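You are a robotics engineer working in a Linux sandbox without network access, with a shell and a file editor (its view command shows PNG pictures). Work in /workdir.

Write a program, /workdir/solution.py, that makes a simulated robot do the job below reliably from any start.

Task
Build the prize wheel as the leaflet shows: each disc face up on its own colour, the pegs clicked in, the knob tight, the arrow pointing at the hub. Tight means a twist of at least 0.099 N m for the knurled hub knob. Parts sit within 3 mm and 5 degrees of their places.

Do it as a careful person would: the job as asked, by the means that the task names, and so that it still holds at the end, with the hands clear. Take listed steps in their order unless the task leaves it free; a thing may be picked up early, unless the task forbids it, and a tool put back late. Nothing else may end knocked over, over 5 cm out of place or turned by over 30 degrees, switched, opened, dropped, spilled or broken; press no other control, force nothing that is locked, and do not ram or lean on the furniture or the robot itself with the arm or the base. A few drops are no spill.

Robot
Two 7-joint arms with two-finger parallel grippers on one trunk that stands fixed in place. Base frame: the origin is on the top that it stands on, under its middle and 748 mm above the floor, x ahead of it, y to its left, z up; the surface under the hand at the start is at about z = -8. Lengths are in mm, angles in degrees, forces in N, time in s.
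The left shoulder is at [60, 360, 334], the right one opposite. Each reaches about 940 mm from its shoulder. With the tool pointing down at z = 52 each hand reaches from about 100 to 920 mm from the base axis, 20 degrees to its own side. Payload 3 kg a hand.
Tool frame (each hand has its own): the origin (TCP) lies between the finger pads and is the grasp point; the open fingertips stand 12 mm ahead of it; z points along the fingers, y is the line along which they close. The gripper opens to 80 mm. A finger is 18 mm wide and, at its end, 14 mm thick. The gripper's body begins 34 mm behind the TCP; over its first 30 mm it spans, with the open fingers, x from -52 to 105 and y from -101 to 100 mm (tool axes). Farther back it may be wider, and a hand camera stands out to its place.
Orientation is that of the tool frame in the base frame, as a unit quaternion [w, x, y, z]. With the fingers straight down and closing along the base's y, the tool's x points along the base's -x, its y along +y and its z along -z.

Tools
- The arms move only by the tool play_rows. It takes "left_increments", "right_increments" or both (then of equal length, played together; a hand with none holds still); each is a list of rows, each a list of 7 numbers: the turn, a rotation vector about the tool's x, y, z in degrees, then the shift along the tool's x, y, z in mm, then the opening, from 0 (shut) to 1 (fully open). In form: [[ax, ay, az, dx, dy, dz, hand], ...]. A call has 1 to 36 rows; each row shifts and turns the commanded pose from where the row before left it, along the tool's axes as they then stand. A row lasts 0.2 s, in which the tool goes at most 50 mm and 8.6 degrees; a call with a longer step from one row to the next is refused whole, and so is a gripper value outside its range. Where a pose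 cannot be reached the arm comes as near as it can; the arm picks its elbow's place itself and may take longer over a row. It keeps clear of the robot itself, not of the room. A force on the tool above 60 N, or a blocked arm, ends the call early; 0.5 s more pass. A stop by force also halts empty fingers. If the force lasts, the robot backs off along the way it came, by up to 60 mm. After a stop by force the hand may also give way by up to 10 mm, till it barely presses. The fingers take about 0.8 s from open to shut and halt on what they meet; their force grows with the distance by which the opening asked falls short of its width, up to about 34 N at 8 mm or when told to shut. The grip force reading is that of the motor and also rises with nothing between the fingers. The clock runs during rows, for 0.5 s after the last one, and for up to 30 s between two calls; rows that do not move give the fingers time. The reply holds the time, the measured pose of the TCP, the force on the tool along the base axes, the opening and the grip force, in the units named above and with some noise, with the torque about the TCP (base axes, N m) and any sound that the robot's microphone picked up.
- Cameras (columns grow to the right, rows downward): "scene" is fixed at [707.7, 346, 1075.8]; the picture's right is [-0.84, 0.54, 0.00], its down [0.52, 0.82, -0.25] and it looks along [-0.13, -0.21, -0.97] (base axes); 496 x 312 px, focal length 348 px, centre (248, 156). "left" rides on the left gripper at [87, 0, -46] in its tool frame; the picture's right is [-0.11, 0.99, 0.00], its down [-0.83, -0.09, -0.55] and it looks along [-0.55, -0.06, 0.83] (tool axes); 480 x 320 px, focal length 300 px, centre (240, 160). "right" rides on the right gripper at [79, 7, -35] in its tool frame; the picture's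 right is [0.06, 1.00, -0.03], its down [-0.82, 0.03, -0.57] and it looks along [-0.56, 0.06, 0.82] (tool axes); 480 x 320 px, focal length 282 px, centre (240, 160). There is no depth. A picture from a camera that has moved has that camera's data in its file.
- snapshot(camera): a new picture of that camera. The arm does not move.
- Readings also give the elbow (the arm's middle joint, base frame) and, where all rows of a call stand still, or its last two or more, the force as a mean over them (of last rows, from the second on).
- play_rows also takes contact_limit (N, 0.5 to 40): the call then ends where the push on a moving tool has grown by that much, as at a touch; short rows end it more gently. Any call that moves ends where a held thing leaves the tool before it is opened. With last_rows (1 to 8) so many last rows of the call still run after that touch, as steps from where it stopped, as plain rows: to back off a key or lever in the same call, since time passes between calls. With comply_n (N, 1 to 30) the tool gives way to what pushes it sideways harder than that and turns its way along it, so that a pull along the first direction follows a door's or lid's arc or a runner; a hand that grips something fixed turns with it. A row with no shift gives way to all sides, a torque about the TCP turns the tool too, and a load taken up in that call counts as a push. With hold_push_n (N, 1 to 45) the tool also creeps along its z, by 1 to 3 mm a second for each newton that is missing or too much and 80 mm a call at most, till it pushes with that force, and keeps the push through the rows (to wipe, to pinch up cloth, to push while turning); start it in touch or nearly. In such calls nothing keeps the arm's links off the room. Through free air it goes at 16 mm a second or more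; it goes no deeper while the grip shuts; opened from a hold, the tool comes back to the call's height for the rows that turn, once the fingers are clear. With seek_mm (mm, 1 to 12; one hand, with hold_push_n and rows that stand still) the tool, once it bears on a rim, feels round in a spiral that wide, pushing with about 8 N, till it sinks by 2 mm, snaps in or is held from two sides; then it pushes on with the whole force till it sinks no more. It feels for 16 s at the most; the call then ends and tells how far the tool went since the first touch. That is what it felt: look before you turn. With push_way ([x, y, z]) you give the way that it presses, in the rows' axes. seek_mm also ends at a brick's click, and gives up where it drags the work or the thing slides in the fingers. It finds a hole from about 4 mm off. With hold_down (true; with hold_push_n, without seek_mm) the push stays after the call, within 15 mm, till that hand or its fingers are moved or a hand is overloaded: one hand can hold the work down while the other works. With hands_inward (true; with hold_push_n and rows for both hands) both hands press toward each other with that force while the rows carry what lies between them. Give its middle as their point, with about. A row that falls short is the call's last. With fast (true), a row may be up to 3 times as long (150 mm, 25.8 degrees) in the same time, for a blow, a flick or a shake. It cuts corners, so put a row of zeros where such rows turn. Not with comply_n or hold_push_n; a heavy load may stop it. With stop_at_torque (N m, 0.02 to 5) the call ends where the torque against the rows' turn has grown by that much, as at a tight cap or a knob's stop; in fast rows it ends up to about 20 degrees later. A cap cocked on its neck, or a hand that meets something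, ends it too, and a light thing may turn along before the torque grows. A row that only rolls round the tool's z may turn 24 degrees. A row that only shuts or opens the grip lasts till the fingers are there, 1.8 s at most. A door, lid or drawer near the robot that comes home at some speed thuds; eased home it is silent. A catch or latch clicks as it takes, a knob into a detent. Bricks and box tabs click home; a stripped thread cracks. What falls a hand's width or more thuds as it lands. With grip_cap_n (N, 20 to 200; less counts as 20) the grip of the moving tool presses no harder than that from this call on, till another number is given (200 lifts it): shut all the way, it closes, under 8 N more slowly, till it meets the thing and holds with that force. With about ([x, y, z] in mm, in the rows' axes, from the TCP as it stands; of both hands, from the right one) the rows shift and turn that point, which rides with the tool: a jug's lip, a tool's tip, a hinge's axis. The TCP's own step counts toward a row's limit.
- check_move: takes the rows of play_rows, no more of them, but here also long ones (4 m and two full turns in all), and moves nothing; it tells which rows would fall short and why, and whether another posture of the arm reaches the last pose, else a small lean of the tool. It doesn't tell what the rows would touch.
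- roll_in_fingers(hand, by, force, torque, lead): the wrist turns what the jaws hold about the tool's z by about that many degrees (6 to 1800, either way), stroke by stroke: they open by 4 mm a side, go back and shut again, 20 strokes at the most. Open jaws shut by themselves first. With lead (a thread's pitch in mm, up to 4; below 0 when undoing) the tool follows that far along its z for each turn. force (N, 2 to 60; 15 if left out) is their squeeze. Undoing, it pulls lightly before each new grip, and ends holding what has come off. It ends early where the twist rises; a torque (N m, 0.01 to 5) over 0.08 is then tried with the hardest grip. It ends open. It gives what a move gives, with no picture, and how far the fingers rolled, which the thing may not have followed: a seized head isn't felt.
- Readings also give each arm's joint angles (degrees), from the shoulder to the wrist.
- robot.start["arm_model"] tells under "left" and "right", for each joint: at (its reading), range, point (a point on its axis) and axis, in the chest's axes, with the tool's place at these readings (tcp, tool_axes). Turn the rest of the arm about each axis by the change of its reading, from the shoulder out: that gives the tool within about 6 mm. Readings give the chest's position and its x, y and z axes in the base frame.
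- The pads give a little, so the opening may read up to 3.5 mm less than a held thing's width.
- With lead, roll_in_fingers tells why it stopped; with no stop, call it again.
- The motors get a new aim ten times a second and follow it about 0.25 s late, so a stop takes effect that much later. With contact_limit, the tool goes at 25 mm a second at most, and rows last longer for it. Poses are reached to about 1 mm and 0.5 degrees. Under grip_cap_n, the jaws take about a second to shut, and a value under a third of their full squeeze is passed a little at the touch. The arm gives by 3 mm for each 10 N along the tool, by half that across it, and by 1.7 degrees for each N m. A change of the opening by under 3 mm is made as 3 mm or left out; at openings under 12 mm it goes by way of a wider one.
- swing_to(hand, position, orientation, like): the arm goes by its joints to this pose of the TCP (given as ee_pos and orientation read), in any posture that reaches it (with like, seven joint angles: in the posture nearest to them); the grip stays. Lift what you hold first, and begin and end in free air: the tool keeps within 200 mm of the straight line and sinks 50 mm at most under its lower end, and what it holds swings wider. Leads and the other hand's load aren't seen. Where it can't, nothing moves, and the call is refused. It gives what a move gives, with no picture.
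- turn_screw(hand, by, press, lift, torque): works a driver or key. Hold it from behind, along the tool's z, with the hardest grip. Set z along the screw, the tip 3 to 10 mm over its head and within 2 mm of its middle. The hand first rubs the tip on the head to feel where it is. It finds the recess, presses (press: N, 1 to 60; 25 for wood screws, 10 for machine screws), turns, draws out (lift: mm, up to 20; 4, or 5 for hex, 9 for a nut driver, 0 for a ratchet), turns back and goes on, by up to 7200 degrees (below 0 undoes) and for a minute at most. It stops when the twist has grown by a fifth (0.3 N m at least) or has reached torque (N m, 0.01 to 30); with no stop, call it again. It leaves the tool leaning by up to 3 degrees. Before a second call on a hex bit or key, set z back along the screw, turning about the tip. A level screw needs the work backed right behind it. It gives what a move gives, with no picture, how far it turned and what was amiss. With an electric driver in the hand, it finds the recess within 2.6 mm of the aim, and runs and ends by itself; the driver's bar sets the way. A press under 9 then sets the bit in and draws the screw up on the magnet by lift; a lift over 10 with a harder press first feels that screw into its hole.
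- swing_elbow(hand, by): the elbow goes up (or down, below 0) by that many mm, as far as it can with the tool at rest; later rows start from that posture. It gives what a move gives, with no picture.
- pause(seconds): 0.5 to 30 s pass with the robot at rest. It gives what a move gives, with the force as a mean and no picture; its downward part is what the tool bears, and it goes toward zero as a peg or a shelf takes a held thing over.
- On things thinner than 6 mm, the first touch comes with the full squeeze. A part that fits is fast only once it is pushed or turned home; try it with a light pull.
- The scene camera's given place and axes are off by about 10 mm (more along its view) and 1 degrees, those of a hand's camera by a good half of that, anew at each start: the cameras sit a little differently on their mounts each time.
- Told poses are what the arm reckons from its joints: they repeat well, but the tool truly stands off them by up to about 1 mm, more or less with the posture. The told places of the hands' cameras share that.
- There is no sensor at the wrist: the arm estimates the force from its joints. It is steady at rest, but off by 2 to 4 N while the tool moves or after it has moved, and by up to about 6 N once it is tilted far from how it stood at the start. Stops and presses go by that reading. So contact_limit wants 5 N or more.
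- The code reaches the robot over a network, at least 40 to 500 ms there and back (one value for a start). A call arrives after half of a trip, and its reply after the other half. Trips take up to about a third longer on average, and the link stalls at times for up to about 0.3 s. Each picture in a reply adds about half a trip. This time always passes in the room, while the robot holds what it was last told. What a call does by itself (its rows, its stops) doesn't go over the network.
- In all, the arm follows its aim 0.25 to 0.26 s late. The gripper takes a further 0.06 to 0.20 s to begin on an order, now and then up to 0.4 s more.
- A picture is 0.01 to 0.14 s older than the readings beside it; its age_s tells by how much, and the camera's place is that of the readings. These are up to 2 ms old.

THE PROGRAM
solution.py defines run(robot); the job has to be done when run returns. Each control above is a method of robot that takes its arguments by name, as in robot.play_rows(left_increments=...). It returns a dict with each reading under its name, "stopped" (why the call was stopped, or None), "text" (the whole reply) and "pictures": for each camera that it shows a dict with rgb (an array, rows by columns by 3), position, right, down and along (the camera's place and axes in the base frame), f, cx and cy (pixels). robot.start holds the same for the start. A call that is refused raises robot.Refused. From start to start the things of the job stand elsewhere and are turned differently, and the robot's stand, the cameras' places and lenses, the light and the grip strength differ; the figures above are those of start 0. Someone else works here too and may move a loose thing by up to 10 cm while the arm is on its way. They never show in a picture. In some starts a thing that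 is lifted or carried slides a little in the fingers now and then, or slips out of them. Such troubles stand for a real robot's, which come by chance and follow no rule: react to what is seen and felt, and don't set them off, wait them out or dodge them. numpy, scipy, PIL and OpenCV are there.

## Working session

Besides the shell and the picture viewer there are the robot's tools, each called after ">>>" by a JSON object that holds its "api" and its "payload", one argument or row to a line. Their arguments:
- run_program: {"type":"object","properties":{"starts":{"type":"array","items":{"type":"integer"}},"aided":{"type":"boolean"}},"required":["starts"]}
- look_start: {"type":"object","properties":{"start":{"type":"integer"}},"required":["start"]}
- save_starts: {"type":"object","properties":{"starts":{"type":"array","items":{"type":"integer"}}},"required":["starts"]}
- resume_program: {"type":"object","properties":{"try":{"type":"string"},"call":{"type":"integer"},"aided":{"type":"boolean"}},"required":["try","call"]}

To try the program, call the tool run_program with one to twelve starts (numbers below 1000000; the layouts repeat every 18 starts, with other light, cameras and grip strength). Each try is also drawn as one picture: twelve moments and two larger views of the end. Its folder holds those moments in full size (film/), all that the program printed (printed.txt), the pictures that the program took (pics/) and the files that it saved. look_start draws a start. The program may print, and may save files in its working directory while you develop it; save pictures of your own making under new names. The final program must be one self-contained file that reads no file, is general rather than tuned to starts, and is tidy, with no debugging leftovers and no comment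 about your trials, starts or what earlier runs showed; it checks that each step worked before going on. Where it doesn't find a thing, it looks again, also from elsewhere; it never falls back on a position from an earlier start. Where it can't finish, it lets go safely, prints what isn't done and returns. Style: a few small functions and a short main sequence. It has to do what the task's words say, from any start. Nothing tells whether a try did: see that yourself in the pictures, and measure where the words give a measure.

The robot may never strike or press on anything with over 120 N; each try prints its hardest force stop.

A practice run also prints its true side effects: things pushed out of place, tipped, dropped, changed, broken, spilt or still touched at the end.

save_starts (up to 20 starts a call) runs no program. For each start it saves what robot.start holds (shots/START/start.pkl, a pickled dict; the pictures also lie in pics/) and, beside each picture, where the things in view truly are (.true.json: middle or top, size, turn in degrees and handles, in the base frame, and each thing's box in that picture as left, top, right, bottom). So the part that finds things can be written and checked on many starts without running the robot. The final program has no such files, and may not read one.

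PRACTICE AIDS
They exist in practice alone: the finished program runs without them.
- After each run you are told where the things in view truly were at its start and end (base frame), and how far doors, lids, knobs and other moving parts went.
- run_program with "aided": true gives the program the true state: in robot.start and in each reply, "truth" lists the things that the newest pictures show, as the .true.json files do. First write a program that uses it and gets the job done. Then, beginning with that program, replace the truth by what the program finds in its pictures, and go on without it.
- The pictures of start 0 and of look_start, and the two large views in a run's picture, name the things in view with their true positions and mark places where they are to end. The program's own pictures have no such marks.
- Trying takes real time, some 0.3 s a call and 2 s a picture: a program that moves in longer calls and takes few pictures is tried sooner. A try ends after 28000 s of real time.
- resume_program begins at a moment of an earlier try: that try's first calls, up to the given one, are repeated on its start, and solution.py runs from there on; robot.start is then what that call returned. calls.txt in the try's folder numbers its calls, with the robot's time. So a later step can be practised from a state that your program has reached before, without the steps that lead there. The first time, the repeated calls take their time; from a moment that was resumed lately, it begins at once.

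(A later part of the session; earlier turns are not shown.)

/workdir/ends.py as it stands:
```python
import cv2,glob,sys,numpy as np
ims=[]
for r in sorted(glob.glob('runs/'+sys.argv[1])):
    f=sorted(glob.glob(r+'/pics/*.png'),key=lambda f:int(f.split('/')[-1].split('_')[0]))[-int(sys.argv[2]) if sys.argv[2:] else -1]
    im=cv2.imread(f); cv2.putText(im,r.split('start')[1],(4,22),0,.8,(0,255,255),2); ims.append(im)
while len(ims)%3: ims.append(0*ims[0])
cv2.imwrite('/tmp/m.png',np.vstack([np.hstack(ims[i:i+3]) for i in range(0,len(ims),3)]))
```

>>> {"api": "run_program", "payload": {
  "starts": [153,154,155,156,157,158,159,160]
}}

```text
start 153: the program ran to its end; ended at 1359 s after 708 calls; force stops 0; side effects: none; picture: runs/050_start153/film.png
truly, at the start (base frame, mm): prize wheel stand middle [525.0, 64.0, 28.0], turned 71.0 degrees; nylon bearing middle [593.0, -188.0, 10.0], turned -74.0 degrees; six-colour prize wheel middle [450.0, -188.0, 21.0], turned -19.0 degrees; red prize disc middle [492.0, 341.0, 11.0], turned -90.0 degrees; yellow prize disc middle [510.0, 451.0, 11.0], turned -11.0 degrees; green prize disc middle [443.0, 246.0, 11.0], turned -21.0 degrees; orange prize disc middle [388.0, 421.0, 11.0], turned 161.0 degrees; blue prize disc middle [427.0, 335.0, 11.0], turned -135.0 degrees; purple prize disc middle [508.0, 247.0, 11.0], turned 9.0 degrees; pointer post middle [541.0, -348.0, 39.0], turned -54.0 degrees; arrow pointer middle [260.0, 348.0, -2.0], turned 42.0 degrees; rim peg middle [605.0, 214.0, -2.0], turned -39.0 degrees; rim peg middle [631.0, 313.0, 10.0], turned 81.0 degrees; rim peg middle [574.0, 395.0, 20.0], turned 169.0 degrees; rim peg middle [703.0, 247.0, -2.0], turned 115.0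 degrees; rim peg middle [714.0, 302.0, -2.0], turned -85.0 degrees
truly, at the end (base frame, mm): prize wheel stand middle [525.0, 62.0, 28.0], turned 58.0 degrees; six-colour prize wheel middle [525.0, 62.0, 39.0], turned 59.0 degrees; red prize disc middle [556.0, 114.0, 37.0], turned -61.0 degrees; yellow prize disc middle [496.0, 115.0, 37.0], turned 19.0 degrees; green prize disc middle [465.0, 63.0, 37.0], turned 68.0 degrees; orange prize disc middle [494.0, 11.0, 37.0], turned 54.0 degrees; blue prize disc middle [554.0, 10.0, 37.0], turned -166.0 degrees; purple prize disc middle [585.0, 61.0, 37.0], turned -37.0 degrees; pointer post middle [496.0, 190.0, 46.0], turned 13.0 degrees; arrow pointer middle [498.0, 181.0, 73.0], turned 103.0 degrees; rim peg middle [602.0, 105.0, 47.0], turned 149.0 degrees; rim peg middle [601.0, 16.0, 47.0], turned 76.0 degrees; rim peg middle [527.0, 151.0, 47.0], turned -102.0 degrees; rim peg middle [449.0, 108.0, 47.0], turned -122.0 degrees; rim peg middle [447.0, 20.0, 48.0], turned 136.0 degrees; rim peg middle [523.0, -26.0, 47.0], turned -164.0 degrees

start 154: the program ran to its end; ended at 1413 s after 718 calls; force stops 0; side effects: none; picture: runs/050_start154/film.png
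truly, at the start (base frame, mm): prize wheel stand middle [425.0, 25.0, 28.0], turned 90.0 degrees; nylon bearing middle [559.0, -182.0, 9.0], turned 42.0 degrees; six-colour prize wheel middle [423.0, -260.0, 21.0], turned 166.0 degrees; red prize disc middle [273.0, 377.0, -1.0], turned 154.0 degrees; yellow prize disc middle [444.0, 268.0, 11.0], turned -22.0 degrees; green prize disc middle [447.0, 345.0, 11.0], turned -170.0 degrees; orange prize disc middle [361.0, 254.0, 11.0], turned -13.0 degrees; blue prize disc middle [470.0, 482.0, 8.0], turned -104.0 degrees; purple prize disc middle [385.0, 404.0, 11.0], turned 11.0 degrees; pointer post middle [578.0, -333.0, 38.0], turned 18.0 degrees; arrow pointer middle [515.0, 411.0, 9.0], turned -143.0 degrees; rim peg middle [511.0, 261.0, 9.0], turned -141.0 degrees; rim peg middle [537.0, 313.0, 20.0], turned -72.0 degrees; rim peg middle [566.0, 381.0, 20.0], turned 92.0 degrees; rim peg middle [599.0, 298.0, 9.0], turned 93.0 degrees; rim peg middle [585.0, 336.0, 9.0], turned 164.0 degrees
truly, at the end (base frame, mm): prize wheel stand middle [425.0, 23.0, 28.0], turned 91.0 degrees; six-colour prize wheel middle [425.0, 23.0, 38.0], turned -133.0 degrees; red prize disc middle [384.0, -21.0, 36.0], turned 66.0 degrees; yellow prize disc middle [442.0, -35.0, 36.0], turned -65.0 degrees; green prize disc middle [484.0, 9.0, 36.0], turned -167.0 degrees; orange prize disc middle [466.0, 67.0, 36.0], turned 19.0 degrees; blue prize disc middle [408.0, 80.0, 36.0], turned 141.0 degrees; purple prize disc middle [367.0, 36.0, 36.0], turned -166.0 degrees; pointer post middle [332.0, 115.0, 45.0], turned -135.0 degrees; arrow pointer middle [338.0, 108.0, 72.0], turned 135.0 degrees; rim peg middle [510.0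, 49.0, 46.0], turned 92.0 degrees; rim peg middle [445.0, 109.0, 46.0], turned -176.0 degrees; rim peg middle [360.0, 83.0, 46.0], turned 49.0 degrees; rim peg middle [405.0, -64.0, 46.0], turned 151.0 degrees; rim peg middle [490.0, -38.0, 46.0], turned -148.0 degrees; rim peg middle [340.0, -3.0, 46.0], turned -87.0 degrees

start 155: the program ran to its end; ended at 1258 s after 726 calls; force stops 0; side effects: none; picture: runs/050_start155/film.png
truly, at the start (base frame, mm): prize wheel stand middle [522.0, 20.0, 31.0], turned 92.0 degrees; nylon bearing middle [721.0, -185.0, 11.0], turned -76.0 degrees; six-colour prize wheel middle [508.0, -258.0, 23.0], turned -30.0 degrees; red prize disc middle [332.0, 324.0, 0.0], turned -120.0 degrees; yellow prize disc middle [433.0, 231.0, 13.0], turned -135.0 degrees; green prize disc middle [460.0, 421.0, 13.0], turned -151.0 degrees; orange prize disc middle [354.0, 438.0, 11.0], turned -20.0 degrees; blue prize disc middle [503.0, 255.0, 13.0], turned -149.0 degrees; purple prize disc middle [483.0, 343.0, 13.0], turned 180.0 degrees; pointer post middle [680.0, -337.0, 43.0], turned -160.0 degrees; arrow pointer middle [624.0, 539.0, -2.0], turned 10.0 degrees; rim peg middle [536.0, 190.0, -2.0], turned 22.0 degrees; rim peg middle [601.0, 263.0, 11.0], turned 100.0 degrees; rim peg middle [635.0, 355.0, 11.0], turned 178.0 degrees; rim peg middle [685.0, 181.0, -2.0], turned 83.0 degrees; rim peg middle [635.0, 277.0, 22.0], turned -75.0 degrees
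truly, at the end (base frame, mm): prize wheel stand middle [524.0, 19.0, 31.0], turned 92.0 degrees; six-colour prize wheel middle [524.0, 18.0, 43.0], turned 77.0 degrees; red prize disc middle [539.0, 84.0, 41.0], turned -101.0 degrees; yellow prize disc middle [475.0, 63.0, 41.0], turned -133.0 degrees; green prize disc middle [461.0, -2.0, 41.0], turned -148.0 degrees; orange prize disc middle [510.0, -47.0, 41.0], turned -83.0 degrees; blue prize disc middle [574.0, -27.0, 41.0], turned -86.0 degrees; purple prize disc middle [588.0, 39.0, 41.0], turned -177.0 degrees; pointer post middle [418.0, 117.0, 51.0], turned -133.0 degrees; arrow pointer middle [425.0, 111.0, 81.0], turned 136.0 degrees; rim peg middle [428.0, 40.0, 52.0], turned 94.0 degrees; rim peg middle [553.0, -75.0, 52.0], turned -147.0 degrees; rim peg middle [458.0, -54.0, 52.0], turned -56.0 degrees; rim peg middle [590.0, 90.0, 52.0], turned 136.0 degrees; rim peg middle [495.0, 112.0, 52.0], turned -148.0 degrees; rim peg middle [620.0, -3.0, 52.0], turned 86.0 degrees

start 156: the program ran to its end; ended at 1450 s after 770 calls; force stops 0; side effects: none; picture: runs/050_start156/film.png
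truly, at the start (base frame, mm): prize wheel stand middle [473.0, 20.0, 31.0], turned 74.0 degrees; nylon bearing middle [561.0, -207.0, 13.0], turned 102.0 degrees; six-colour prize wheel middle [426.0, -292.0, 24.0], turned 36.0 degrees; red prize disc middle [352.0, 271.0, 15.0], turned -168.0 degrees; yellow prize disc middle [446.0, 416.0, 15.0], turned 50.0 degrees; green prize disc middle [365.0, 346.0, 15.0], turned -30.0 degrees; orange prize disc middle [370.0, 408.0, 15.0], turned -126.0 degrees; blue prize disc middle [473.0, 323.0, 15.0], turned 81.0 degrees; purple prize disc middle [441.0, 257.0, 15.0], turned 7.0 degrees; pointer post middle [601.0, -328.0, 42.0], turned 28.0 degrees; arrow pointer middle [548.0, 432.0, 13.0], turned 131.0 degrees; rim peg middle [577.0, 172.0, 2.0], turned -25.0 degrees; rim peg middle [512.0, 268.0, 13.0], turned 56.0 degrees; rim peg middle [569.0, 370.0, 13.0], turned 129.0 degrees; rim peg middle [653.0, 152.0, 2.0], turned 145.0 degrees; rim peg middle [618.0, 277.0, 13.0], turned -128.0 degrees
truly, at the end (base frame, mm): prize wheel stand middle [468.0, 14.0, 31.0], turned 68.0 degrees; six-colour prize wheel middle [468.0, 14.0, 42.0], turned 115.0 degrees; red prize disc middle [443.0, 68.0, 40.0], turned -113.0 degrees; yellow prize disc middle [409.0, 19.0, 40.0], turned 105.0 degrees; green prize disc middle [434.0, -35.0, 40.0], turned -140.0 degrees; orange prize disc middle [493.0, -41.0, 40.0], turned -162.0 degrees; blue prize disc middle [528.0, 8.0, 40.0], turned 91.0 degrees; purple prize disc middle [503.0, 62.0, 40.0], turned 63.0 degrees; pointer post middle [417.0, 134.0, 49.0], turned 24.0 degrees; arrow pointer middle [420.0, 126.0, 76.0], turned 114.0 degrees; rim peg middle [540.0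, -37.0, 50.0], turned 55.0 degrees; rim peg middle [548.0, 51.0, 50.0], turned 130.0 degrees; rim peg middle [460.0, -74.0, 50.0], turned -171.0 degrees; rim peg middle [476.0, 102.0, 50.0], turned 174.0 degrees; rim peg middle [388.0, -23.0, 50.0], turned 100.0 degrees; rim peg middle [396.0, 65.0, 50.0], turned -126.0 degrees
Mishap: the disc is no longer where it was

start 157: the program ran to its end; ended at 1236 s after 690 calls; force stops 0; side effects: none; picture: runs/050_start157/film.png
truly, at the start (base frame, mm): prize wheel stand middle [486.0, 77.0, 28.0], turned 76.0 degrees; nylon bearing middle [672.0, -53.0, -3.0], turned 29.0 degrees; six-colour prize wheel middle [462.0, -256.0, 20.0], turned -28.0 degrees; red prize disc middle [393.0, 282.0, 10.0], turned -140.0 degrees; yellow prize disc middle [478.0, 466.0, 10.0], turned 22.0 degrees; green prize disc middle [406.0, 370.0, 10.0], turned 70.0 degrees; orange prize disc middle [388.0, 447.0, 10.0], turned 62.0 degrees; blue prize disc middle [511.0, 287.0, 10.0], turned -126.0 degrees; purple prize disc middle [480.0, 396.0, 10.0], turned -76.0 degrees; pointer post middle [624.0, -326.0, 39.0], turned -90.0 degrees; arrow pointer middle [636.0, 535.0, -3.0], turned -25.0 degrees; rim peg middle [548.0, 213.0, -3.0], turned 120.0 degrees; rim peg middle [591.0, 344.0, 19.0], turned 151.0 degrees; rim peg middle [575.0, 394.0, 19.0], turned 149.0 degrees; rim peg middle [665.0, 161.0, -3.0], turned -38.0 degrees; rim peg middle [631.0, 339.0, 9.0], turned 45.0 degrees
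truly, at the end (base frame, mm): prize wheel stand middle [485.0, 77.0, 28.0], turned 76.0 degrees; six-colour prize wheel middle [485.0, 76.0, 39.0], turned 62.0 degrees; red prize disc middle [514.0, 131.0, 36.0], turned -78.0 degrees; yellow prize disc middle [453.0, 129.0, 36.0], turned 9.0 degrees; green prize disc middle [423.0, 75.0, 36.0], turned -138.0 degrees; orange prize disc middle [456.0, 22.0, 36.0], turned -57.0 degrees; blue prize disc middle [518.0, 24.0, 36.0], turned -125.0 degrees; purple prize disc middle [547.0, 78.0, 36.0], turned -44.0 degrees; pointer post middle [416.0, 193.0, 46.0], turned -59.0 degrees; arrow pointer middle [421.0, 184.0, 74.0], turned 121.0 degrees; rim peg middle [482.0, 167.0, 47.0], turned -164.0 degrees; rim peg middle [408.0, 28.0, 47.0], turned -177.0 degrees; rim peg middle [405.0, 120.0, 47.0], turned 121.0 degrees; rim peg middle [566.0, 33.0, 47.0], turned 63.0 degrees; rim peg middle [488.0, -15.0, 47.0], turned -163.0 degrees; rim peg middle [563.0, 125.0, 47.0], turned 138.0 degrees

start 158: the program ran to its end; ended at 1302 s after 669 calls; force stops 0; side effects: none; picture: runs/050_start158/film.png
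truly, at the start (base frame, mm): prize wheel stand middle [488.0, 36.0, 37.0], turned 79.0 degrees; nylon bearing middle [628.0, -220.0, 18.0], turned -22.0 degrees; six-colour prize wheel middle [477.0, -269.0, 30.0], turned -10.0 degrees; red prize disc middle [539.0, 280.0, 19.0], turned 40.0 degrees; yellow prize disc middle [437.0, 217.0, 19.0], turned -123.0 degrees; green prize disc middle [437.0, 313.0, 19.0], turned -64.0 degrees; orange prize disc middle [356.0, 414.0, 7.0], turned -15.0 degrees; blue prize disc middle [546.0, 438.0, 14.0], turned -139.0 degrees; purple prize disc middle [499.0, 219.0, 19.0], turned -99.0 degrees; pointer post middle [628.0, -365.0, 48.0], turned -54.0 degrees; arrow pointer middle [692.0, 408.0, 18.0], turned -106.0 degrees; rim peg middle [592.0, 234.0, 18.0], turned 139.0 degrees; rim peg middle [622.0, 273.0, 29.0], turned -162.0 degrees; rim peg middle [617.0, 302.0, 29.0], turned 45.0 degrees; rim peg middle [699.0, 180.0, 18.0], turned 101.0 degrees; rim peg middle [722.0, 266.0, 18.0], turned -65.0 degrees
truly, at the end (base frame, mm): prize wheel stand middle [487.0, 34.0, 37.0], turned 79.0 degrees; six-colour prize wheel middle [487.0, 34.0, 48.0], turned 81.0 degrees; red prize disc middle [496.0, 97.0, 46.0], turned 92.0 degrees; yellow prize disc middle [438.0, 73.0, 46.0], turned -85.0 degrees; green prize disc middle [428.0, 11.0, 46.0], turned -58.0 degrees; orange prize disc middle [477.0, -28.0, 46.0], turned -70.0 degrees; blue prize disc middle [536.0, -5.0, 46.0], turned -65.0 degrees; purple prize disc middle [546.0, 57.0, 46.0], turned -137.0 degrees; pointer post middle [411.0, 148.0, 55.0], turned -56.0 degrees; arrow pointer middle [416.0, 141.0, 84.0], turned 124.0 degrees; rim peg middle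 [429.0, -39.0, 56.0], turned 158.0 degrees; rim peg middle [579.0, 20.0, 56.0], turned -171.0 degrees; rim peg middle [545.0, 106.0, 56.0], turned 96.0 degrees; rim peg middle [453.0, 120.0, 56.0], turned -176.0 degrees; rim peg middle [395.0, 48.0, 56.0], turned 65.0 degrees; rim peg middle [521.0, -53.0, 56.0], turned -143.0 degrees

start 159: the program ran to its end; ended at 1215 s after 678 calls; force stops 0; side effects: none; picture: runs/050_start159/film.png
truly, at the start (base frame, mm): prize wheel stand middle [479.0, 70.0, 35.0], turned 83.0 degrees; nylon bearing middle [645.0, -116.0, 16.0], turned 87.0 degrees; six-colour prize wheel middle [460.0, -197.0, 28.0], turned -31.0 degrees; red prize disc middle [405.0, 410.0, 17.0], turned 9.0 degrees; yellow prize disc middle [489.0, 241.0, 17.0], turned -76.0 degrees; green prize disc middle [394.0, 334.0, 17.0], turned -151.0 degrees; orange prize disc middle [398.0, 497.0, 5.0], turned -41.0 degrees; blue prize disc middle [514.0, 321.0, 17.0], turned 112.0 degrees; purple prize disc middle [515.0, 448.0, 17.0], turned -33.0 degrees; pointer post middle [622.0, -280.0, 47.0], turned 19.0 degrees; arrow pointer middle [618.0, 539.0, 4.0], turned -119.0 degrees; rim peg middle [538.0, 246.0, 16.0], turned -176.0 degrees; rim peg middle [654.0, 282.0, 16.0], turned 124.0 degrees; rim peg middle [587.0, 357.0, 27.0], turned -35.0 degrees; rim peg middle [667.0, 194.0, 4.0], turned 175.0 degrees; rim peg middle [694.0, 312.0, 16.0], turned -46.0 degrees
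truly, at the end (base frame, mm): prize wheel stand middle [479.0, 67.0, 35.0], turned 82.0 degrees; six-colour prize wheel middle [479.0, 67.0, 47.0], turned 53.0 degrees; red prize disc middle [518.0, 118.0, 44.0], turned 31.0 degrees; yellow prize disc middle [454.0, 126.0, 44.0], turned -143.0 degrees; green prize disc middle [415.0, 75.0, 44.0], turned 51.0 degrees; orange prize disc middle [440.0, 16.0, 44.0], turned 26.0 degrees; blue prize disc middle [504.0, 7.0, 44.0], turned 74.0 degrees; purple prize disc middle [542.0, 59.0, 44.0], turned -10.0 degrees; pointer post middle [395.0, 178.0, 54.0], turned 37.0 degrees; arrow pointer middle [401.0, 170.0, 83.0], turned 125.0 degrees; rim peg middle [491.0, 160.0, 55.0], turned 157.0 degrees; rim peg middle [554.0, 10.0, 55.0], turned 37.0 degrees; rim peg middle [404.0, 124.0, 55.0], turned -73.0 degrees; rim peg middle [566.0, 103.0, 55.0], turned 113.0 degrees; rim peg middle [392.0, 30.0, 55.0], turned 98.0 degrees; rim peg middle [467.0, -27.0, 55.0], turned -171.0 degrees

start 160: the program ran to its end; ended at 1426 s after 777 calls; force stops 0; side effects: none; picture: runs/050_start160/film.png
truly, at the start (base frame, mm): prize wheel stand middle [486.0, 58.0, 33.0], turned 100.0 degrees; nylon bearing middle [651.0, -159.0, 13.0], turned 12.0 degrees; six-colour prize wheel middle [500.0, -235.0, 25.0], turned -36.0 degrees; red prize disc middle [426.0, 430.0, 15.0], turned 29.0 degrees; yellow prize disc middle [476.0, 328.0, 15.0], turned 49.0 degrees; green prize disc middle [390.0, 247.0, 15.0], turned -94.0 degrees; orange prize disc middle [273.0, 434.0, 2.0], turned -78.0 degrees; blue prize disc middle [349.0, 397.0, 15.0], turned 94.0 degrees; purple prize disc middle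 [462.0, 247.0, 15.0], turned 82.0 degrees; pointer post middle [672.0, -312.0, 45.0], turned 144.0 degrees; arrow pointer middle [501.0, 570.0, 1.0], turned 3.0 degrees; rim peg middle [526.0, 240.0, 13.0], turned 124.0 degrees; rim peg middle [612.0, 306.0, 13.0], turned -132.0 degrees; rim peg middle [559.0, 419.0, 13.0], turned 89.0 degrees; rim peg middle [627.0, 234.0, 0.0], turned -100.0 degrees; rim peg middle [650.0, 347.0, 13.0], turned 86.0 degrees
truly, at the end (base frame, mm): prize wheel stand middle [487.0, 54.0, 33.0], turned 90.0 degrees; six-colour prize wheel middle [487.0, 53.0, 45.0], turned 50.0 degrees; red prize disc middle [530.0, 104.0, 43.0], turned 50.0 degrees; yellow prize disc middle [464.0, 116.0, 43.0], turned 25.0 degrees; green prize disc middle [422.0, 65.0, 43.0], turned 74.0 degrees; orange prize disc middle [445.0, 3.0, 43.0], turned 166.0 degrees; blue prize disc middle [510.0, -9.0, 43.0], turned 68.0 degrees; purple prize disc middle [553.0, 42.0, 43.0], turned 26.0 degrees; pointer post middle [386.0, 156.0, 52.0], turned 135.0 degrees; arrow pointer middle [393.0, 149.0, 83.0], turned 136.0 degrees; rim peg middle [504.0, 149.0, 54.0], turned 157.0 degrees; rim peg middle [413.0, 116.0, 54.0], turned -114.0 degrees; rim peg middle [470.0, -43.0, 54.0], turned 156.0 degrees; rim peg middle [562.0, -9.0, 54.0], turned -55.0 degrees; rim peg middle [396.0, 20.0, 54.0], turned 124.0 degrees; rim peg middle [579.0, 87.0, 54.0], turned 122.0 degrees
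Mishap: the post slipped in the fingers
```

```bash
cd /workdir; ./py ends.py '050*' 2
```

```text
(no output)
```

View /tmp/m.png

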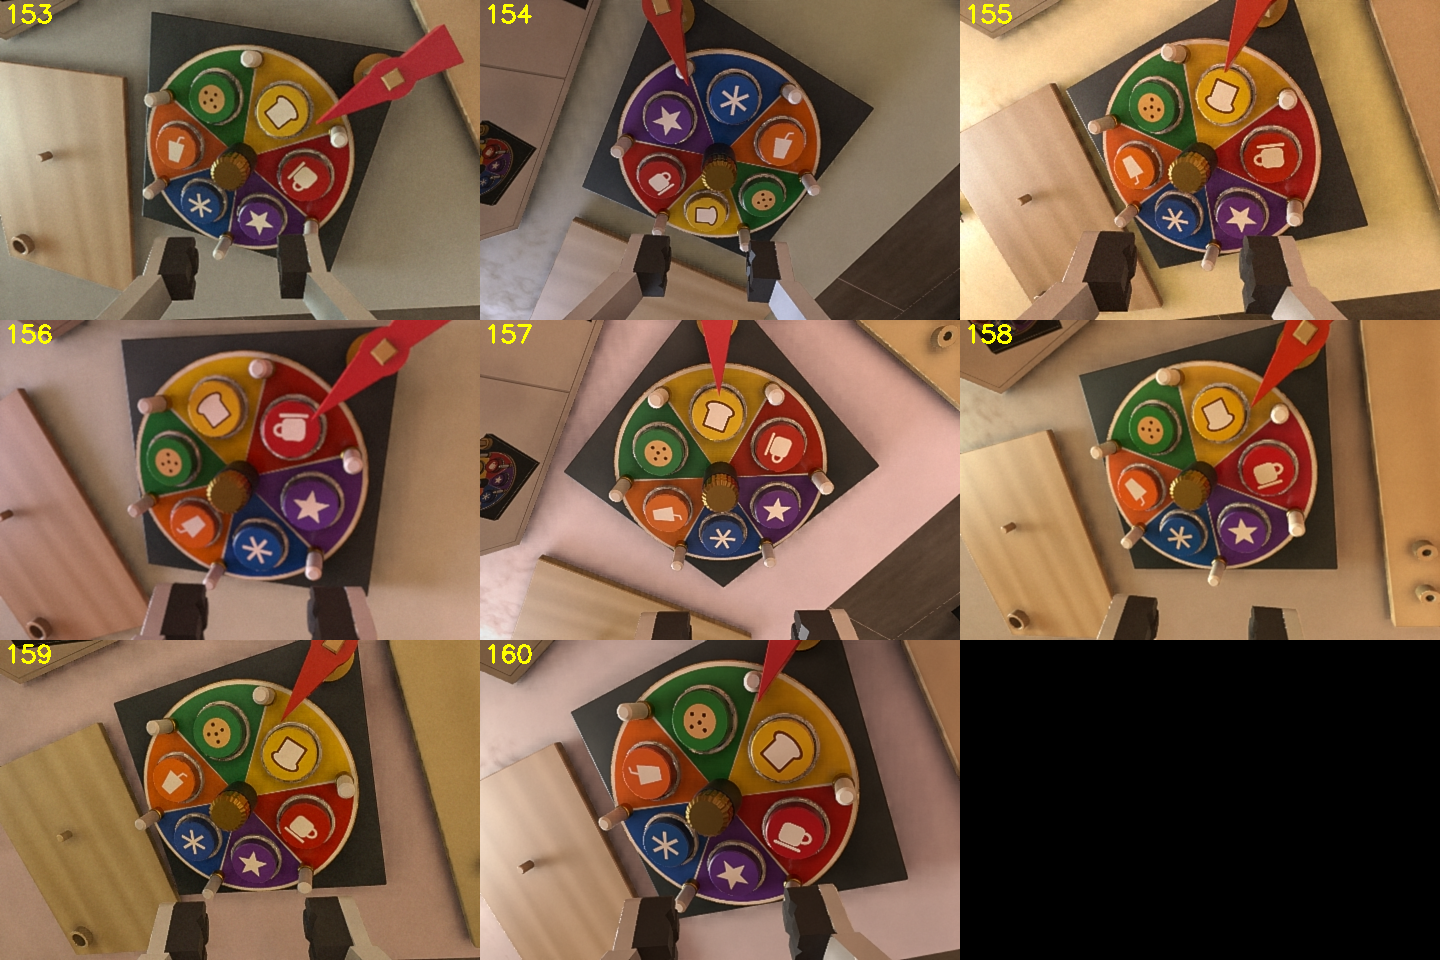

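```bash
cd /workdir; cat runs/0[34]*/log.txt | grep "r screw_knob 0" | grep -o "'stopped': '[^']*'" | sort | uniq -c; cmp solution.py final_v1.py && echo same
```

```text
      1 'stopped': 'it has come off its thread and is still held'
      6 'stopped': 'the grip shut on nothing'
     81 'stopped': 'the twist at the wrist rose to the torque asked for'
same
```

>>> {"api": "run_program", "payload": {
  "starts": [161,162,163,164,165,166,167,168]
}}

```text
start 161: the program ran to its end; ended at 1288 s after 726 calls; force stops 0; side effects: none; picture: runs/051_start161/film.png
truly, at the start (base frame, mm): prize wheel stand middle [492.0, 57.0, 37.0], turned -93.0 degrees; nylon bearing middle [663.0, -116.0, 18.0], turned -73.0 degrees; six-colour prize wheel middle [467.0, -217.0, 29.0], turned -14.0 degrees; red prize disc middle [425.0, 341.0, 19.0], turned -29.0 degrees; yellow prize disc middle [506.0, 396.0, 19.0], turned 6.0 degrees; green prize disc middle [384.0, 280.0, 7.0], turned 105.0 degrees; orange prize disc middle [420.0, 475.0, 7.0], turned -32.0 degrees; blue prize disc middle [482.0, 249.0, 19.0], turned 158.0 degrees; purple prize disc middle [550.0, 353.0, 19.0], turned 6.0 degrees; pointer post middle [613.0, -274.0, 48.0], turned -140.0 degrees; arrow pointer middle [650.0, 435.0, 18.0], turned 38.0 degrees; rim peg middle [667.0, 255.0, 18.0], turned 44.0 degrees; rim peg middle [633.0, 291.0, 18.0], turned 117.0 degrees; rim peg middle [621.0, 369.0, 28.0], turned 40.0 degrees; rim peg middle [677.0, 156.0, 6.0], turned 104.0 degrees; rim peg middle [703.0, 293.0, 18.0], turned 154.0 degrees
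truly, at the end (base frame, mm): prize wheel stand middle [493.0, 55.0, 37.0], turned -93.0 degrees; six-colour prize wheel middle [493.0, 55.0, 48.0], turned 55.0 degrees; red prize disc middle [528.0, 107.0, 46.0], turned -4.0 degrees; yellow prize disc middle [466.0, 112.0, 46.0], turned -14.0 degrees; green prize disc middle [430.0, 60.0, 46.0], turned -93.0 degrees; orange prize disc middle [457.0, 4.0, 46.0], turned 23.0 degrees; blue prize disc middle [519.0, -1.0, 46.0], turned 77.0 degrees; purple prize disc middle [555.0, 50.0, 46.0], turned -13.0 degrees; pointer post middle [583.0, -47.0, 55.0], turned -138.0 degrees; arrow pointer middle [577.0, -40.0, 83.0], turned -48.0 degrees; rim peg middle [568.0, 3.0, 56.0], turned 41.0 degrees; rim peg middle [417.0, 107.0, 56.0], turned -110.0 degrees; rim peg middle [409.0, 16.0, 56.0], turned 66.0 degrees; rim peg middle [500.0, 147.0, 56.0], turned 175.0 degrees; rim peg middle [485.0, -37.0, 56.0], turned -170.0 degrees; rim peg middle [576.0, 95.0, 57.0], turned 130.0 degrees

start 162: the program ran to its end; ended at 1358 s after 713 calls; force stops 0; side effects: none; picture: runs/051_start162/film.png
truly, at the start (base frame, mm): prize wheel stand middle [511.0, 15.0, 30.0], turned 95.0 degrees; nylon bearing middle [642.0, -191.0, 11.0], turned 160.0 degrees; six-colour prize wheel middle [468.0, -267.0, 23.0], turned -127.0 degrees; red prize disc middle [514.0, 431.0, 12.0], turned 16.0 degrees; yellow prize disc middle [407.0, 376.0, 12.0], turned 110.0 degrees; green prize disc middle [480.0, 348.0, 12.0], turned 98.0 degrees; orange prize disc middle [368.0, 284.0, 12.0], turned 136.0 degrees; blue prize disc middle [426.0, 438.0, 12.0], turned 64.0 degrees; purple prize disc middle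 [430.0, 264.0, 12.0], turned -127.0 degrees; pointer post middle [631.0, -354.0, 42.0], turned -149.0 degrees; arrow pointer middle [589.0, 513.0, -2.0], turned 98.0 degrees; rim peg middle [570.0, 155.0, -2.0], turned 94.0 degrees; rim peg middle [571.0, 255.0, 22.0], turned 24.0 degrees; rim peg middle [592.0, 339.0, 22.0], turned 128.0 degrees; rim peg middle [695.0, 117.0, -2.0], turned 23.0 degrees; rim peg middle [657.0, 218.0, 10.0], turned 156.0 degrees
truly, at the end (base frame, mm): prize wheel stand middle [511.0, 15.0, 30.0], turned 95.0 degrees; six-colour prize wheel middle [511.0, 15.0, 42.0], turned -39.0 degrees; red prize disc middle [561.0, -26.0, 39.0], turned 112.0 degrees; yellow prize disc middle [572.0, 38.0, 39.0], turned 101.0 degrees; green prize disc middle [521.0, 79.0, 39.0], turned 135.0 degrees; orange prize disc middle [461.0, 56.0, 39.0], turned -83.0 degrees; blue prize disc middle [451.0, -8.0, 39.0], turned 129.0 degrees; purple prize disc middle [501.0, -49.0, 39.0], turned -92.0 degrees; pointer post middle [402.0, 104.0, 49.0], turned -130.0 degrees; arrow pointer middle [410.0, 98.0, 79.0], turned 139.0 degrees; rim peg middle [451.0, -59.0, 50.0], turned -140.0 degrees; rim peg middle [477.0, 104.0, 50.0], turned -46.0 degrees; rim peg middle [571.0, 89.0, 50.0], turned 176.0 degrees; rim peg middle [605.0, -1.0, 50.0], turned 82.0 degrees; rim peg middle [417.0, 30.0, 50.0], turned 63.0 degrees; rim peg middle [545.0, -74.0, 50.0], turned -174.0 degrees
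Mishap: the knob is no longer where it was

start 163: the program ran to its end; ended at 1556 s after 717 calls; force stops 0; side effects: none; picture: runs/051_start163/film.png
truly, at the start (base frame, mm): prize wheel stand middle [484.0, 28.0, 31.0], turned 85.0 degrees; nylon bearing middle [636.0, -235.0, 12.0], turned 112.0 degrees; six-colour prize wheel middle [467.0, -273.0, 24.0], turned 39.0 degrees; red prize disc middle [379.0, 351.0, 8.0], turned -119.0 degrees; yellow prize disc middle [510.0, 326.0, 13.0], turned -144.0 degrees; green prize disc middle [411.0, 270.0, 13.0], turned -175.0 degrees; orange prize disc middle [373.0, 459.0, 1.0], turned 58.0 degrees; blue prize disc middle [507.0, 442.0, 13.0], turned -6.0 degrees; purple prize disc middle [486.0, 249.0, 13.0], turned 25.0 degrees; pointer post middle [598.0, -398.0, 43.0], turned -158.0 degrees; arrow pointer middle [616.0, 503.0, 0.0], turned -155.0 degrees; rim peg middle [563.0, 177.0, 0.0], turned 12.0 degrees; rim peg middle [569.0, 261.0, 11.0], turned 135.0 degrees; rim peg middle [620.0, 385.0, 11.0], turned 94.0 degrees; rim peg middle [628.0, 163.0, 0.0], turned 6.0 degrees; rim peg middle [695.0, 243.0, 11.0], turned 114.0 degrees
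truly, at the end (base frame, mm): prize wheel stand middle [483.0, 28.0, 31.0], turned 85.0 degrees; six-colour prize wheel middle [483.0, 27.0, 43.0], turned 117.0 degrees; red prize disc middle [455.0, 85.0, 40.0], turned -58.0 degrees; yellow prize disc middle [420.0, 31.0, 40.0], turned -87.0 degrees; green prize disc middle [448.0, -26.0, 40.0], turned 76.0 degrees; orange prize disc middle [512.0, -29.0, 40.0], turned 85.0 degrees; blue prize disc middle [547.0, 24.0, 40.0], turned 21.0 degrees; purple prize disc middle [518.0, 81.0, 40.0], turned 8.0 degrees; pointer post middle [394.0, 135.0, 50.0], turned -141.0 degrees; arrow pointer middle [400.0, 128.0, 79.0], turned 129.0 degrees; rim peg middle [488.0, 121.0, 51.0], turned -163.0 degrees; rim peg middle [399.0, -15.0, 51.0], turned 99.0 degrees; rim peg middle [478.0, -66.0, 51.0], turned 162.0 degrees; rim peg middle [404.0, 79.0, 51.0], turned -123.0 degrees; rim peg middle [562.0, -24.0, 51.0], turned 72.0 degrees; rim peg middle [567.0, 70.0, 51.0], turned 109.0 degrees
Mishap: the peg is no longer where it was

start 164: the program ran to its end; ended at 1382 s after 688 calls; force stops 0; side effects: none; picture: runs/051_start164/film.png
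truly, at the start (base frame, mm): prize wheel stand middle [533.0, 2.0, 31.0], turned 97.0 degrees; nylon bearing middle [657.0, -224.0, 12.0], turned -118.0 degrees; six-colour prize wheel middle [514.0, -281.0, 23.0], turned 115.0 degrees; red prize disc middle [351.0, 353.0, 1.0], turned 68.0 degrees; yellow prize disc middle [520.0, 224.0, 13.0], turned 90.0 degrees; green prize disc middle [413.0, 192.0, 13.0], turned -165.0 degrees; orange prize disc middle [355.0, 428.0, 1.0], turned -140.0 degrees; blue prize disc middle [491.0, 304.0, 13.0], turned 126.0 degrees; purple prize disc middle [541.0, 416.0, 13.0], turned 144.0 degrees; pointer post middle [655.0, -391.0, 42.0], turned 1.0 degrees; arrow pointer middle [664.0, 393.0, 12.0], turned -28.0 degrees; rim peg middle [581.0, 220.0, 12.0], turned 170.0 degrees; rim peg middle [639.0, 284.0, 12.0], turned 125.0 degrees; rim peg middle [624.0, 310.0, 24.0], turned 90.0 degrees; rim peg middle [685.0, 229.0, 12.0], turned 47.0 degrees; rim peg middle [681.0, 272.0, 22.0], turned -175.0 degrees
truly, at the end (base frame, mm): prize wheel stand middle [532.0, 1.0, 31.0], turned 97.0 degrees; six-colour prize wheel middle [531.0, 1.0, 42.0], turned -143.0 degrees; red prize disc middle [482.0, -37.0, 40.0], turned -136.0 degrees; yellow prize disc middle [539.0, -61.0, 40.0], turned -101.0 degrees; green prize disc middle [589.0, -24.0, 40.0], turned -113.0 degrees; orange prize disc middle [582.0, 38.0, 40.0], turned -133.0 degrees; blue prize disc middle [524.0, 63.0, 40.0], turned 103.0 degrees; purple prize disc middle [474.0, 25.0, 40.0], turned -165.0 degrees; pointer post middle [424.0, 86.0, 49.0], turned 52.0 degrees; arrow pointer middle [432.0, 80.0, 78.0], turned 142.0 degrees; rim peg middle [440.0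, -10.0, 50.0], turned 111.0 degrees; rim peg middle [495.0, -84.0, 50.0], turned 143.0 degrees; rim peg middle [476.0, 75.0, 50.0], turned 37.0 degrees; rim peg middle [623.0, 12.0, 50.0], turned 114.0 degrees; rim peg middle [568.0, 86.0, 51.0], turned -103.0 degrees; rim peg middle [587.0, -73.0, 50.0], turned -158.0 degrees

start 165: the program ran to its end; ended at 1341 s after 709 calls; force stops 0; side effects: none; picture: runs/051_start165/film.png
truly, at the start (base frame, mm): prize wheel stand middle [500.0, 110.0, 31.0], turned 77.0 degrees; nylon bearing middle [671.0, -122.0, 2.0], turned 36.0 degrees; six-colour prize wheel middle [451.0, -210.0, 24.0], turned 2.0 degrees; red prize disc middle [342.0, 401.0, 3.0], turned 144.0 degrees; yellow prize disc middle [563.0, 450.0, 15.0], turned 156.0 degrees; green prize disc middle [412.0, 312.0, 15.0], turned 33.0 degrees; orange prize disc middle [328.0, 488.0, 3.0], turned -111.0 degrees; blue prize disc middle [519.0, 504.0, 15.0], turned 3.0 degrees; purple prize disc middle [486.0, 296.0, 15.0], turned 7.0 degrees; pointer post middle [606.0, -282.0, 42.0], turned 9.0 degrees; arrow pointer middle [690.0, 432.0, 13.0], turned 27.0 degrees; rim peg middle [582.0, 251.0, 2.0], turned -83.0 degrees; rim peg middle [586.0, 350.0, 23.0], turned 2.0 degrees; rim peg middle [617.0, 404.0, 13.0], turned 57.0 degrees; rim peg middle [612.0, 256.0, 2.0], turned -123.0 degrees; rim peg middle [664.0, 304.0, 13.0], turned 97.0 degrees
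truly, at the end (base frame, mm): prize wheel stand middle [501.0, 109.0, 31.0], turned 75.0 degrees; six-colour prize wheel middle [501.0, 109.0, 42.0], turned 84.0 degrees; red prize disc middle [507.0, 169.0, 40.0], turned -175.0 degrees; yellow prize disc middle [452.0, 144.0, 40.0], turned 150.0 degrees; green prize disc middle [446.0, 84.0, 40.0], turned -167.0 degrees; orange prize disc middle [495.0, 50.0, 40.0], turned -163.0 degrees; blue prize disc middle [549.0, 74.0, 40.0], turned -50.0 degrees; purple prize disc middle [555.0, 134.0, 40.0], turned -28.0 degrees; pointer post middle [436.0, 222.0, 49.0], turned 29.0 degrees; arrow pointer middle [440.0, 215.0, 76.0], turned 119.0 degrees; rim peg middle [552.0, 181.0, 50.0], turned -23.0 degrees; rim peg middle [588.0, 100.0, 50.0], turned -4.0 degrees; rim peg middle [537.0, 29.0, 50.0], turned -171.0 degrees; rim peg middle [465.0, 190.0, 50.0], turned -75.0 degrees; rim peg middle [449.0, 38.0, 50.0], turned 157.0 degrees; rim peg middle [413.0, 118.0, 50.0], turned 69.0 degrees
Mishap: the disc is no longer where it was

start 166: the program ran to its end; ended at 1718 s after 908 calls; force stops 0; side effects: none; picture: runs/051_start166/film.png
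truly, at the start (base frame, mm): prize wheel stand middle [498.0, 38.0, 33.0], turned 79.0 degrees; nylon bearing middle [661.0, -171.0, 13.0], turned 28.0 degrees; six-colour prize wheel middle [469.0, -257.0, 26.0], turned -49.0 degrees; red prize disc middle [340.0, 359.0, 2.0], turned 19.0 degrees; yellow prize disc middle [468.0, 446.0, 15.0], turned 68.0 degrees; green prize disc middle [479.0, 245.0, 15.0], turned 25.0 degrees; blue prize disc middle [403.0, 294.0, 15.0], turned 72.0 degrees; purple prize disc middle [521.0, 352.0, 15.0], turned -121.0 degrees; pointer post middle [635.0, -344.0, 45.0], turned 85.0 degrees; arrow pointer middle [555.0, 510.0, 1.0], turned -171.0 degrees; rim peg middle [573.0, 256.0, 13.0], turned 67.0 degrees; rim peg middle [616.0, 292.0, 13.0], turned -123.0 degrees; rim peg middle [597.0, 386.0, 13.0], turned 66.0 degrees; rim peg middle [682.0, 242.0, 13.0], turned -126.0 degrees; rim peg middle [695.0, 331.0, 13.0], turned 81.0 degrees; rim peg middle [676.0, 366.0, 13.0], turned 164.0 degrees
truly, at the end (base frame, mm): prize wheel stand middle [498.0, 37.0, 33.0], turned 79.0 degrees; six-colour prize wheel middle [499.0, 37.0, 45.0], turned 20.0 degrees; red prize disc middle [561.0, 60.0, 43.0], turned -9.0 degrees; yellow prize disc middle [509.0, 102.0, 43.0], turned 173.0 degrees; green prize disc middle [448.0, 79.0, 43.0], turned 134.0 degrees; orange prize disc middle [436.0, 14.0, 43.0], turned 95.0 degrees; blue prize disc middle [487.0, -28.0, 43.0], turned -17.0 degrees; purple prize disc middle [549.0, -5.0, 43.0], turned -131.0 degrees; pointer post middle [419.0, 157.0, 52.0], turned 123.0 degrees; arrow pointer middle [425.0, 149.0, 83.0], turned 123.0 degrees; rim peg middle [561.0, 112.0, 54.0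], turned 125.0 degrees; rim peg middle [436.0, -38.0, 54.0], turned 154.0 degrees; rim peg middle [594.0, 21.0, 54.0], turned 49.0 degrees; rim peg middle [465.0, 128.0, 54.0], turned -175.0 degrees; rim peg middle [403.0, 53.0, 54.0], turned 97.0 degrees; rim peg middle [532.0, -54.0, 54.0], turned -176.0 degrees
Mishap: the disc is no longer where it was
Mishap: the fingers met something beside the arrow
Mishap: the fingers met something beside the arrow
Mishap: the fingers met something beside the arrow

start 167: the program ran to its end; ended at 1317 s after 760 calls; force stops 1, the hardest at 60 N; side effects: none; picture: runs/051_start167/film.png
truly, at the start (base frame, mm): prize wheel stand middle [465.0, 71.0, 25.0], turned 77.0 degrees; nylon bearing middle [667.0, -10.0, -4.0], turned -112.0 degrees; six-colour prize wheel middle [452.0, -234.0, 19.0], turned 177.0 degrees; red prize disc middle [526.0, 353.0, 9.0], turned -89.0 degrees; yellow prize disc middle [424.0, 337.0, 9.0], turned -72.0 degrees; green prize disc middle [411.0, 252.0, 9.0], turned -37.0 degrees; orange prize disc middle [384.0, 488.0, -2.0], turned 62.0 degrees; blue prize disc middle [479.0, 297.0, 9.0], turned 2.0 degrees; purple prize disc middle [472.0, 423.0, 9.0], turned -27.0 degrees; pointer post middle [625.0, -269.0, 36.0], turned 76.0 degrees; arrow pointer middle [568.0, 559.0, -4.0], turned 156.0 degrees; rim peg middle [588.0, 289.0, 20.0], turned 100.0 degrees; rim peg middle [599.0, 331.0, 7.0], turned 106.0 degrees; rim peg middle [585.0, 378.0, 18.0], turned 123.0 degrees; rim peg middle [633.0, 271.0, 18.0], turned -2.0 degrees; rim peg middle [700.0, 271.0, -4.0], turned -77.0 degrees
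truly, at the end (base frame, mm): prize wheel stand middle [463.0, 70.0, 25.0], turned 77.0 degrees; six-colour prize wheel middle [463.0, 70.0, 36.0], turned -121.0 degrees; red prize disc middle [433.0, 20.0, 34.0], turned -75.0 degrees; yellow prize disc middle [492.0, 18.0, 34.0], turned -28.0 degrees; green prize disc middle [523.0, 69.0, 34.0], turned 51.0 degrees; orange prize disc middle [494.0, 121.0, 34.0], turned 121.0 degrees; blue prize disc middle [435.0, 122.0, 34.0], turned -29.0 degrees; purple prize disc middle [404.0, 71.0, 34.0], turned 16.0 degrees; pointer post middle [395.0, 180.0, 43.0], turned 122.0 degrees; arrow pointer middle [400.0, 172.0, 70.0], turned 123.0 degrees; rim peg middle [462.0, -17.0, 44.0], turned 10.0 degrees; rim peg middle [387.0, 28.0, 44.0], turned 135.0 degrees; rim peg middle [465.0, 158.0, 44.0], turned -150.0 degrees; rim peg middle [540.0, 112.0, 44.0], turned -106.0 degrees; rim peg middle [389.0, 115.0, 44.0], turned -122.0 degrees; rim peg middle [538.0, 25.0, 44.0], turned 42.0 degrees

start 168: the program ran to its end; ended at 1705 s after 836 calls; force stops 0; side effects: none; picture: runs/051_start168/film.png
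truly, at the start (base frame, mm): prize wheel stand middle [445.0, 131.0, 33.0], turned -95.0 degrees; nylon bearing middle [684.0, 29.0, 3.0], turned -61.0 degrees; six-colour prize wheel middle [515.0, -205.0, 26.0], turned -46.0 degrees; red prize disc middle [334.0, 380.0, 12.0], turned 41.0 degrees; yellow prize disc middle [385.0, 309.0, 16.0], turned 149.0 degrees; green prize disc middle [493.0, 421.0, 16.0], turned 109.0 degrees; orange prize disc middle [336.0, 484.0, 11.0], turned 175.0 degrees; blue prize disc middle [467.0, 308.0, 16.0], turned 2.0 degrees; purple prize disc middle [464.0, 484.0, 16.0], turned -84.0 degrees; pointer post middle [673.0, -270.0, 44.0], turned 100.0 degrees; arrow pointer middle [618.0, 512.0, 14.0], turned -62.0 degrees; rim peg middle [532.0, 312.0, 14.0], turned 150.0 degrees; rim peg middle [564.0, 334.0, 25.0], turned 174.0 degrees; rim peg middle [576.0, 416.0, 14.0], turned -162.0 degrees; rim peg middle [616.0, 294.0, 14.0], turned 139.0 degrees; rim peg middle [613.0, 347.0, 26.0], turned -13.0 degrees
truly, at the end (base frame, mm): prize wheel stand middle [446.0, 130.0, 33.0], turned -108.0 degrees; six-colour prize wheel middle [446.0, 130.0, 44.0], turned -1.0 degrees; red prize disc middle [506.0, 129.0, 41.0], turned 87.0 degrees; yellow prize disc middle [476.0, 182.0, 41.0], turned -15.0 degrees; green prize disc middle [416.0, 182.0, 41.0], turned 79.0 degrees; orange prize disc middle [385.0, 130.0, 41.0], turned -109.0 degrees; blue prize disc middle [415.0, 78.0, 41.0], turned -14.0 degrees; purple prize disc middle [476.0, 77.0, 41.0], turned 155.0 degrees; pointer post middle [506.0, 14.0, 50.0], turned -153.0 degrees; arrow pointer middle [502.0, 21.0, 78.0], turned -62.0 degrees; rim peg middle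 [522.0, 85.0, 51.0], turned 46.0 degrees; rim peg middle [446.0, 218.0, 51.0], turned 84.0 degrees; rim peg middle [445.0, 41.0, 51.0], turned 164.0 degrees; rim peg middle [369.0, 86.0, 52.0], turned 105.0 degrees; rim peg middle [369.0, 175.0, 51.0], turned 74.0 degrees; rim peg middle [523.0, 173.0, 51.0], turned 162.0 degrees
Mishap: the disc is no longer where it was
Mishap: the fingers shut without the disc
```

```bash
cd /workdir; ./py ends.py '051*' 2; cmp solution.py final_v1.py && echo same; for r in runs/049* runs/050* runs/051*; do cmp -s solution.py $r/solution.py || echo differs $r; done; grep -H . runs/049*/printed.txt runs/050*/printed.txt runs/051*/printed.txt | sed 's/runs.0.._start//; s/.printed.txt//' | uniq -c; grep -n "print(\|[^.f ]open(\| open(" solution.py; grep -n -i "start [0-9]\|trial\|debug\|TODO" solution.py
```

```text
same
      2 147:Mishap: the fingers met something beside the peg
      1 147:Mishap: the peg slipped out of the fingers
      1 148:Mishap: the knob slipped out of the fingers
      1 149:Mishap: the disc does not sink into its ring
      1 149:Mishap: the fingers met something beside the disc
      1 149:Mishap: the disc slid in the fingers
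      1 150:Mishap: the disc is no longer where it was
      1 150:Mishap: the fingers shut without the disc
      1 156:Mishap: the disc is no longer where it was
      1 160:Mishap: the post slipped in the fingers
      1 162:Mishap: the knob is no longer where it was
      1 163:Mishap: the peg is no longer where it was
      1 165:Mishap: the disc is no longer where it was
      1 166:Mishap: the disc is no longer where it was
      3 166:Mishap: the fingers met something beside the arrow
      1 168:Mishap: the disc is no longer where it was
      1 168:Mishap: the fingers shut without the disc
902:    def open(self, width, **options):
1770:            print("Mishap:", mishap)
1794:            print("Not done:", ", ".join(part.name for part in done if not done[part]))
```

View /tmp/m.png

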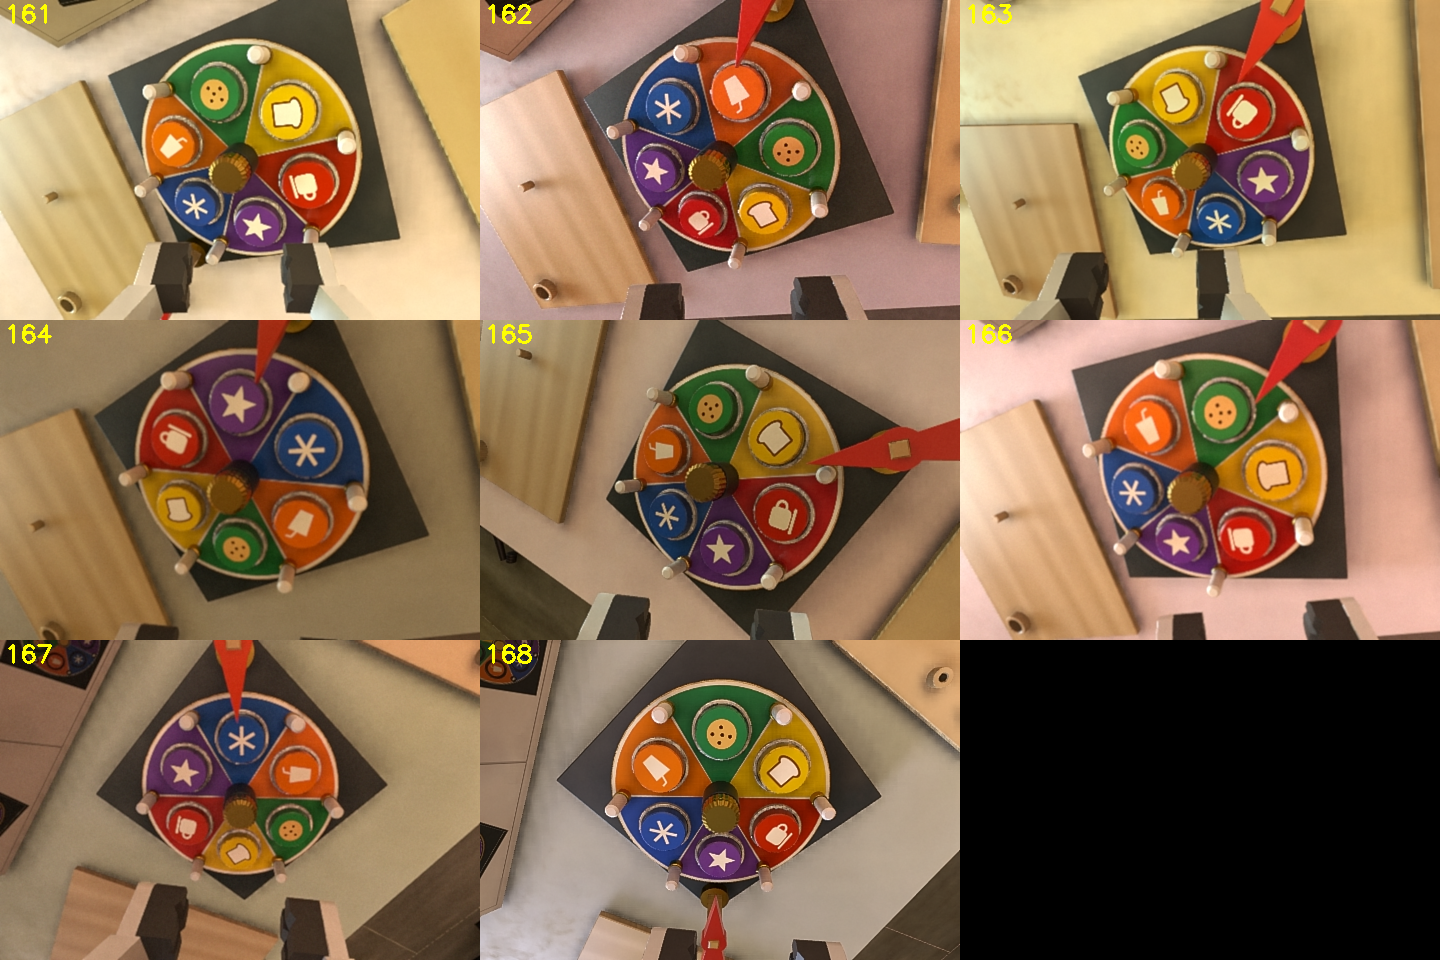

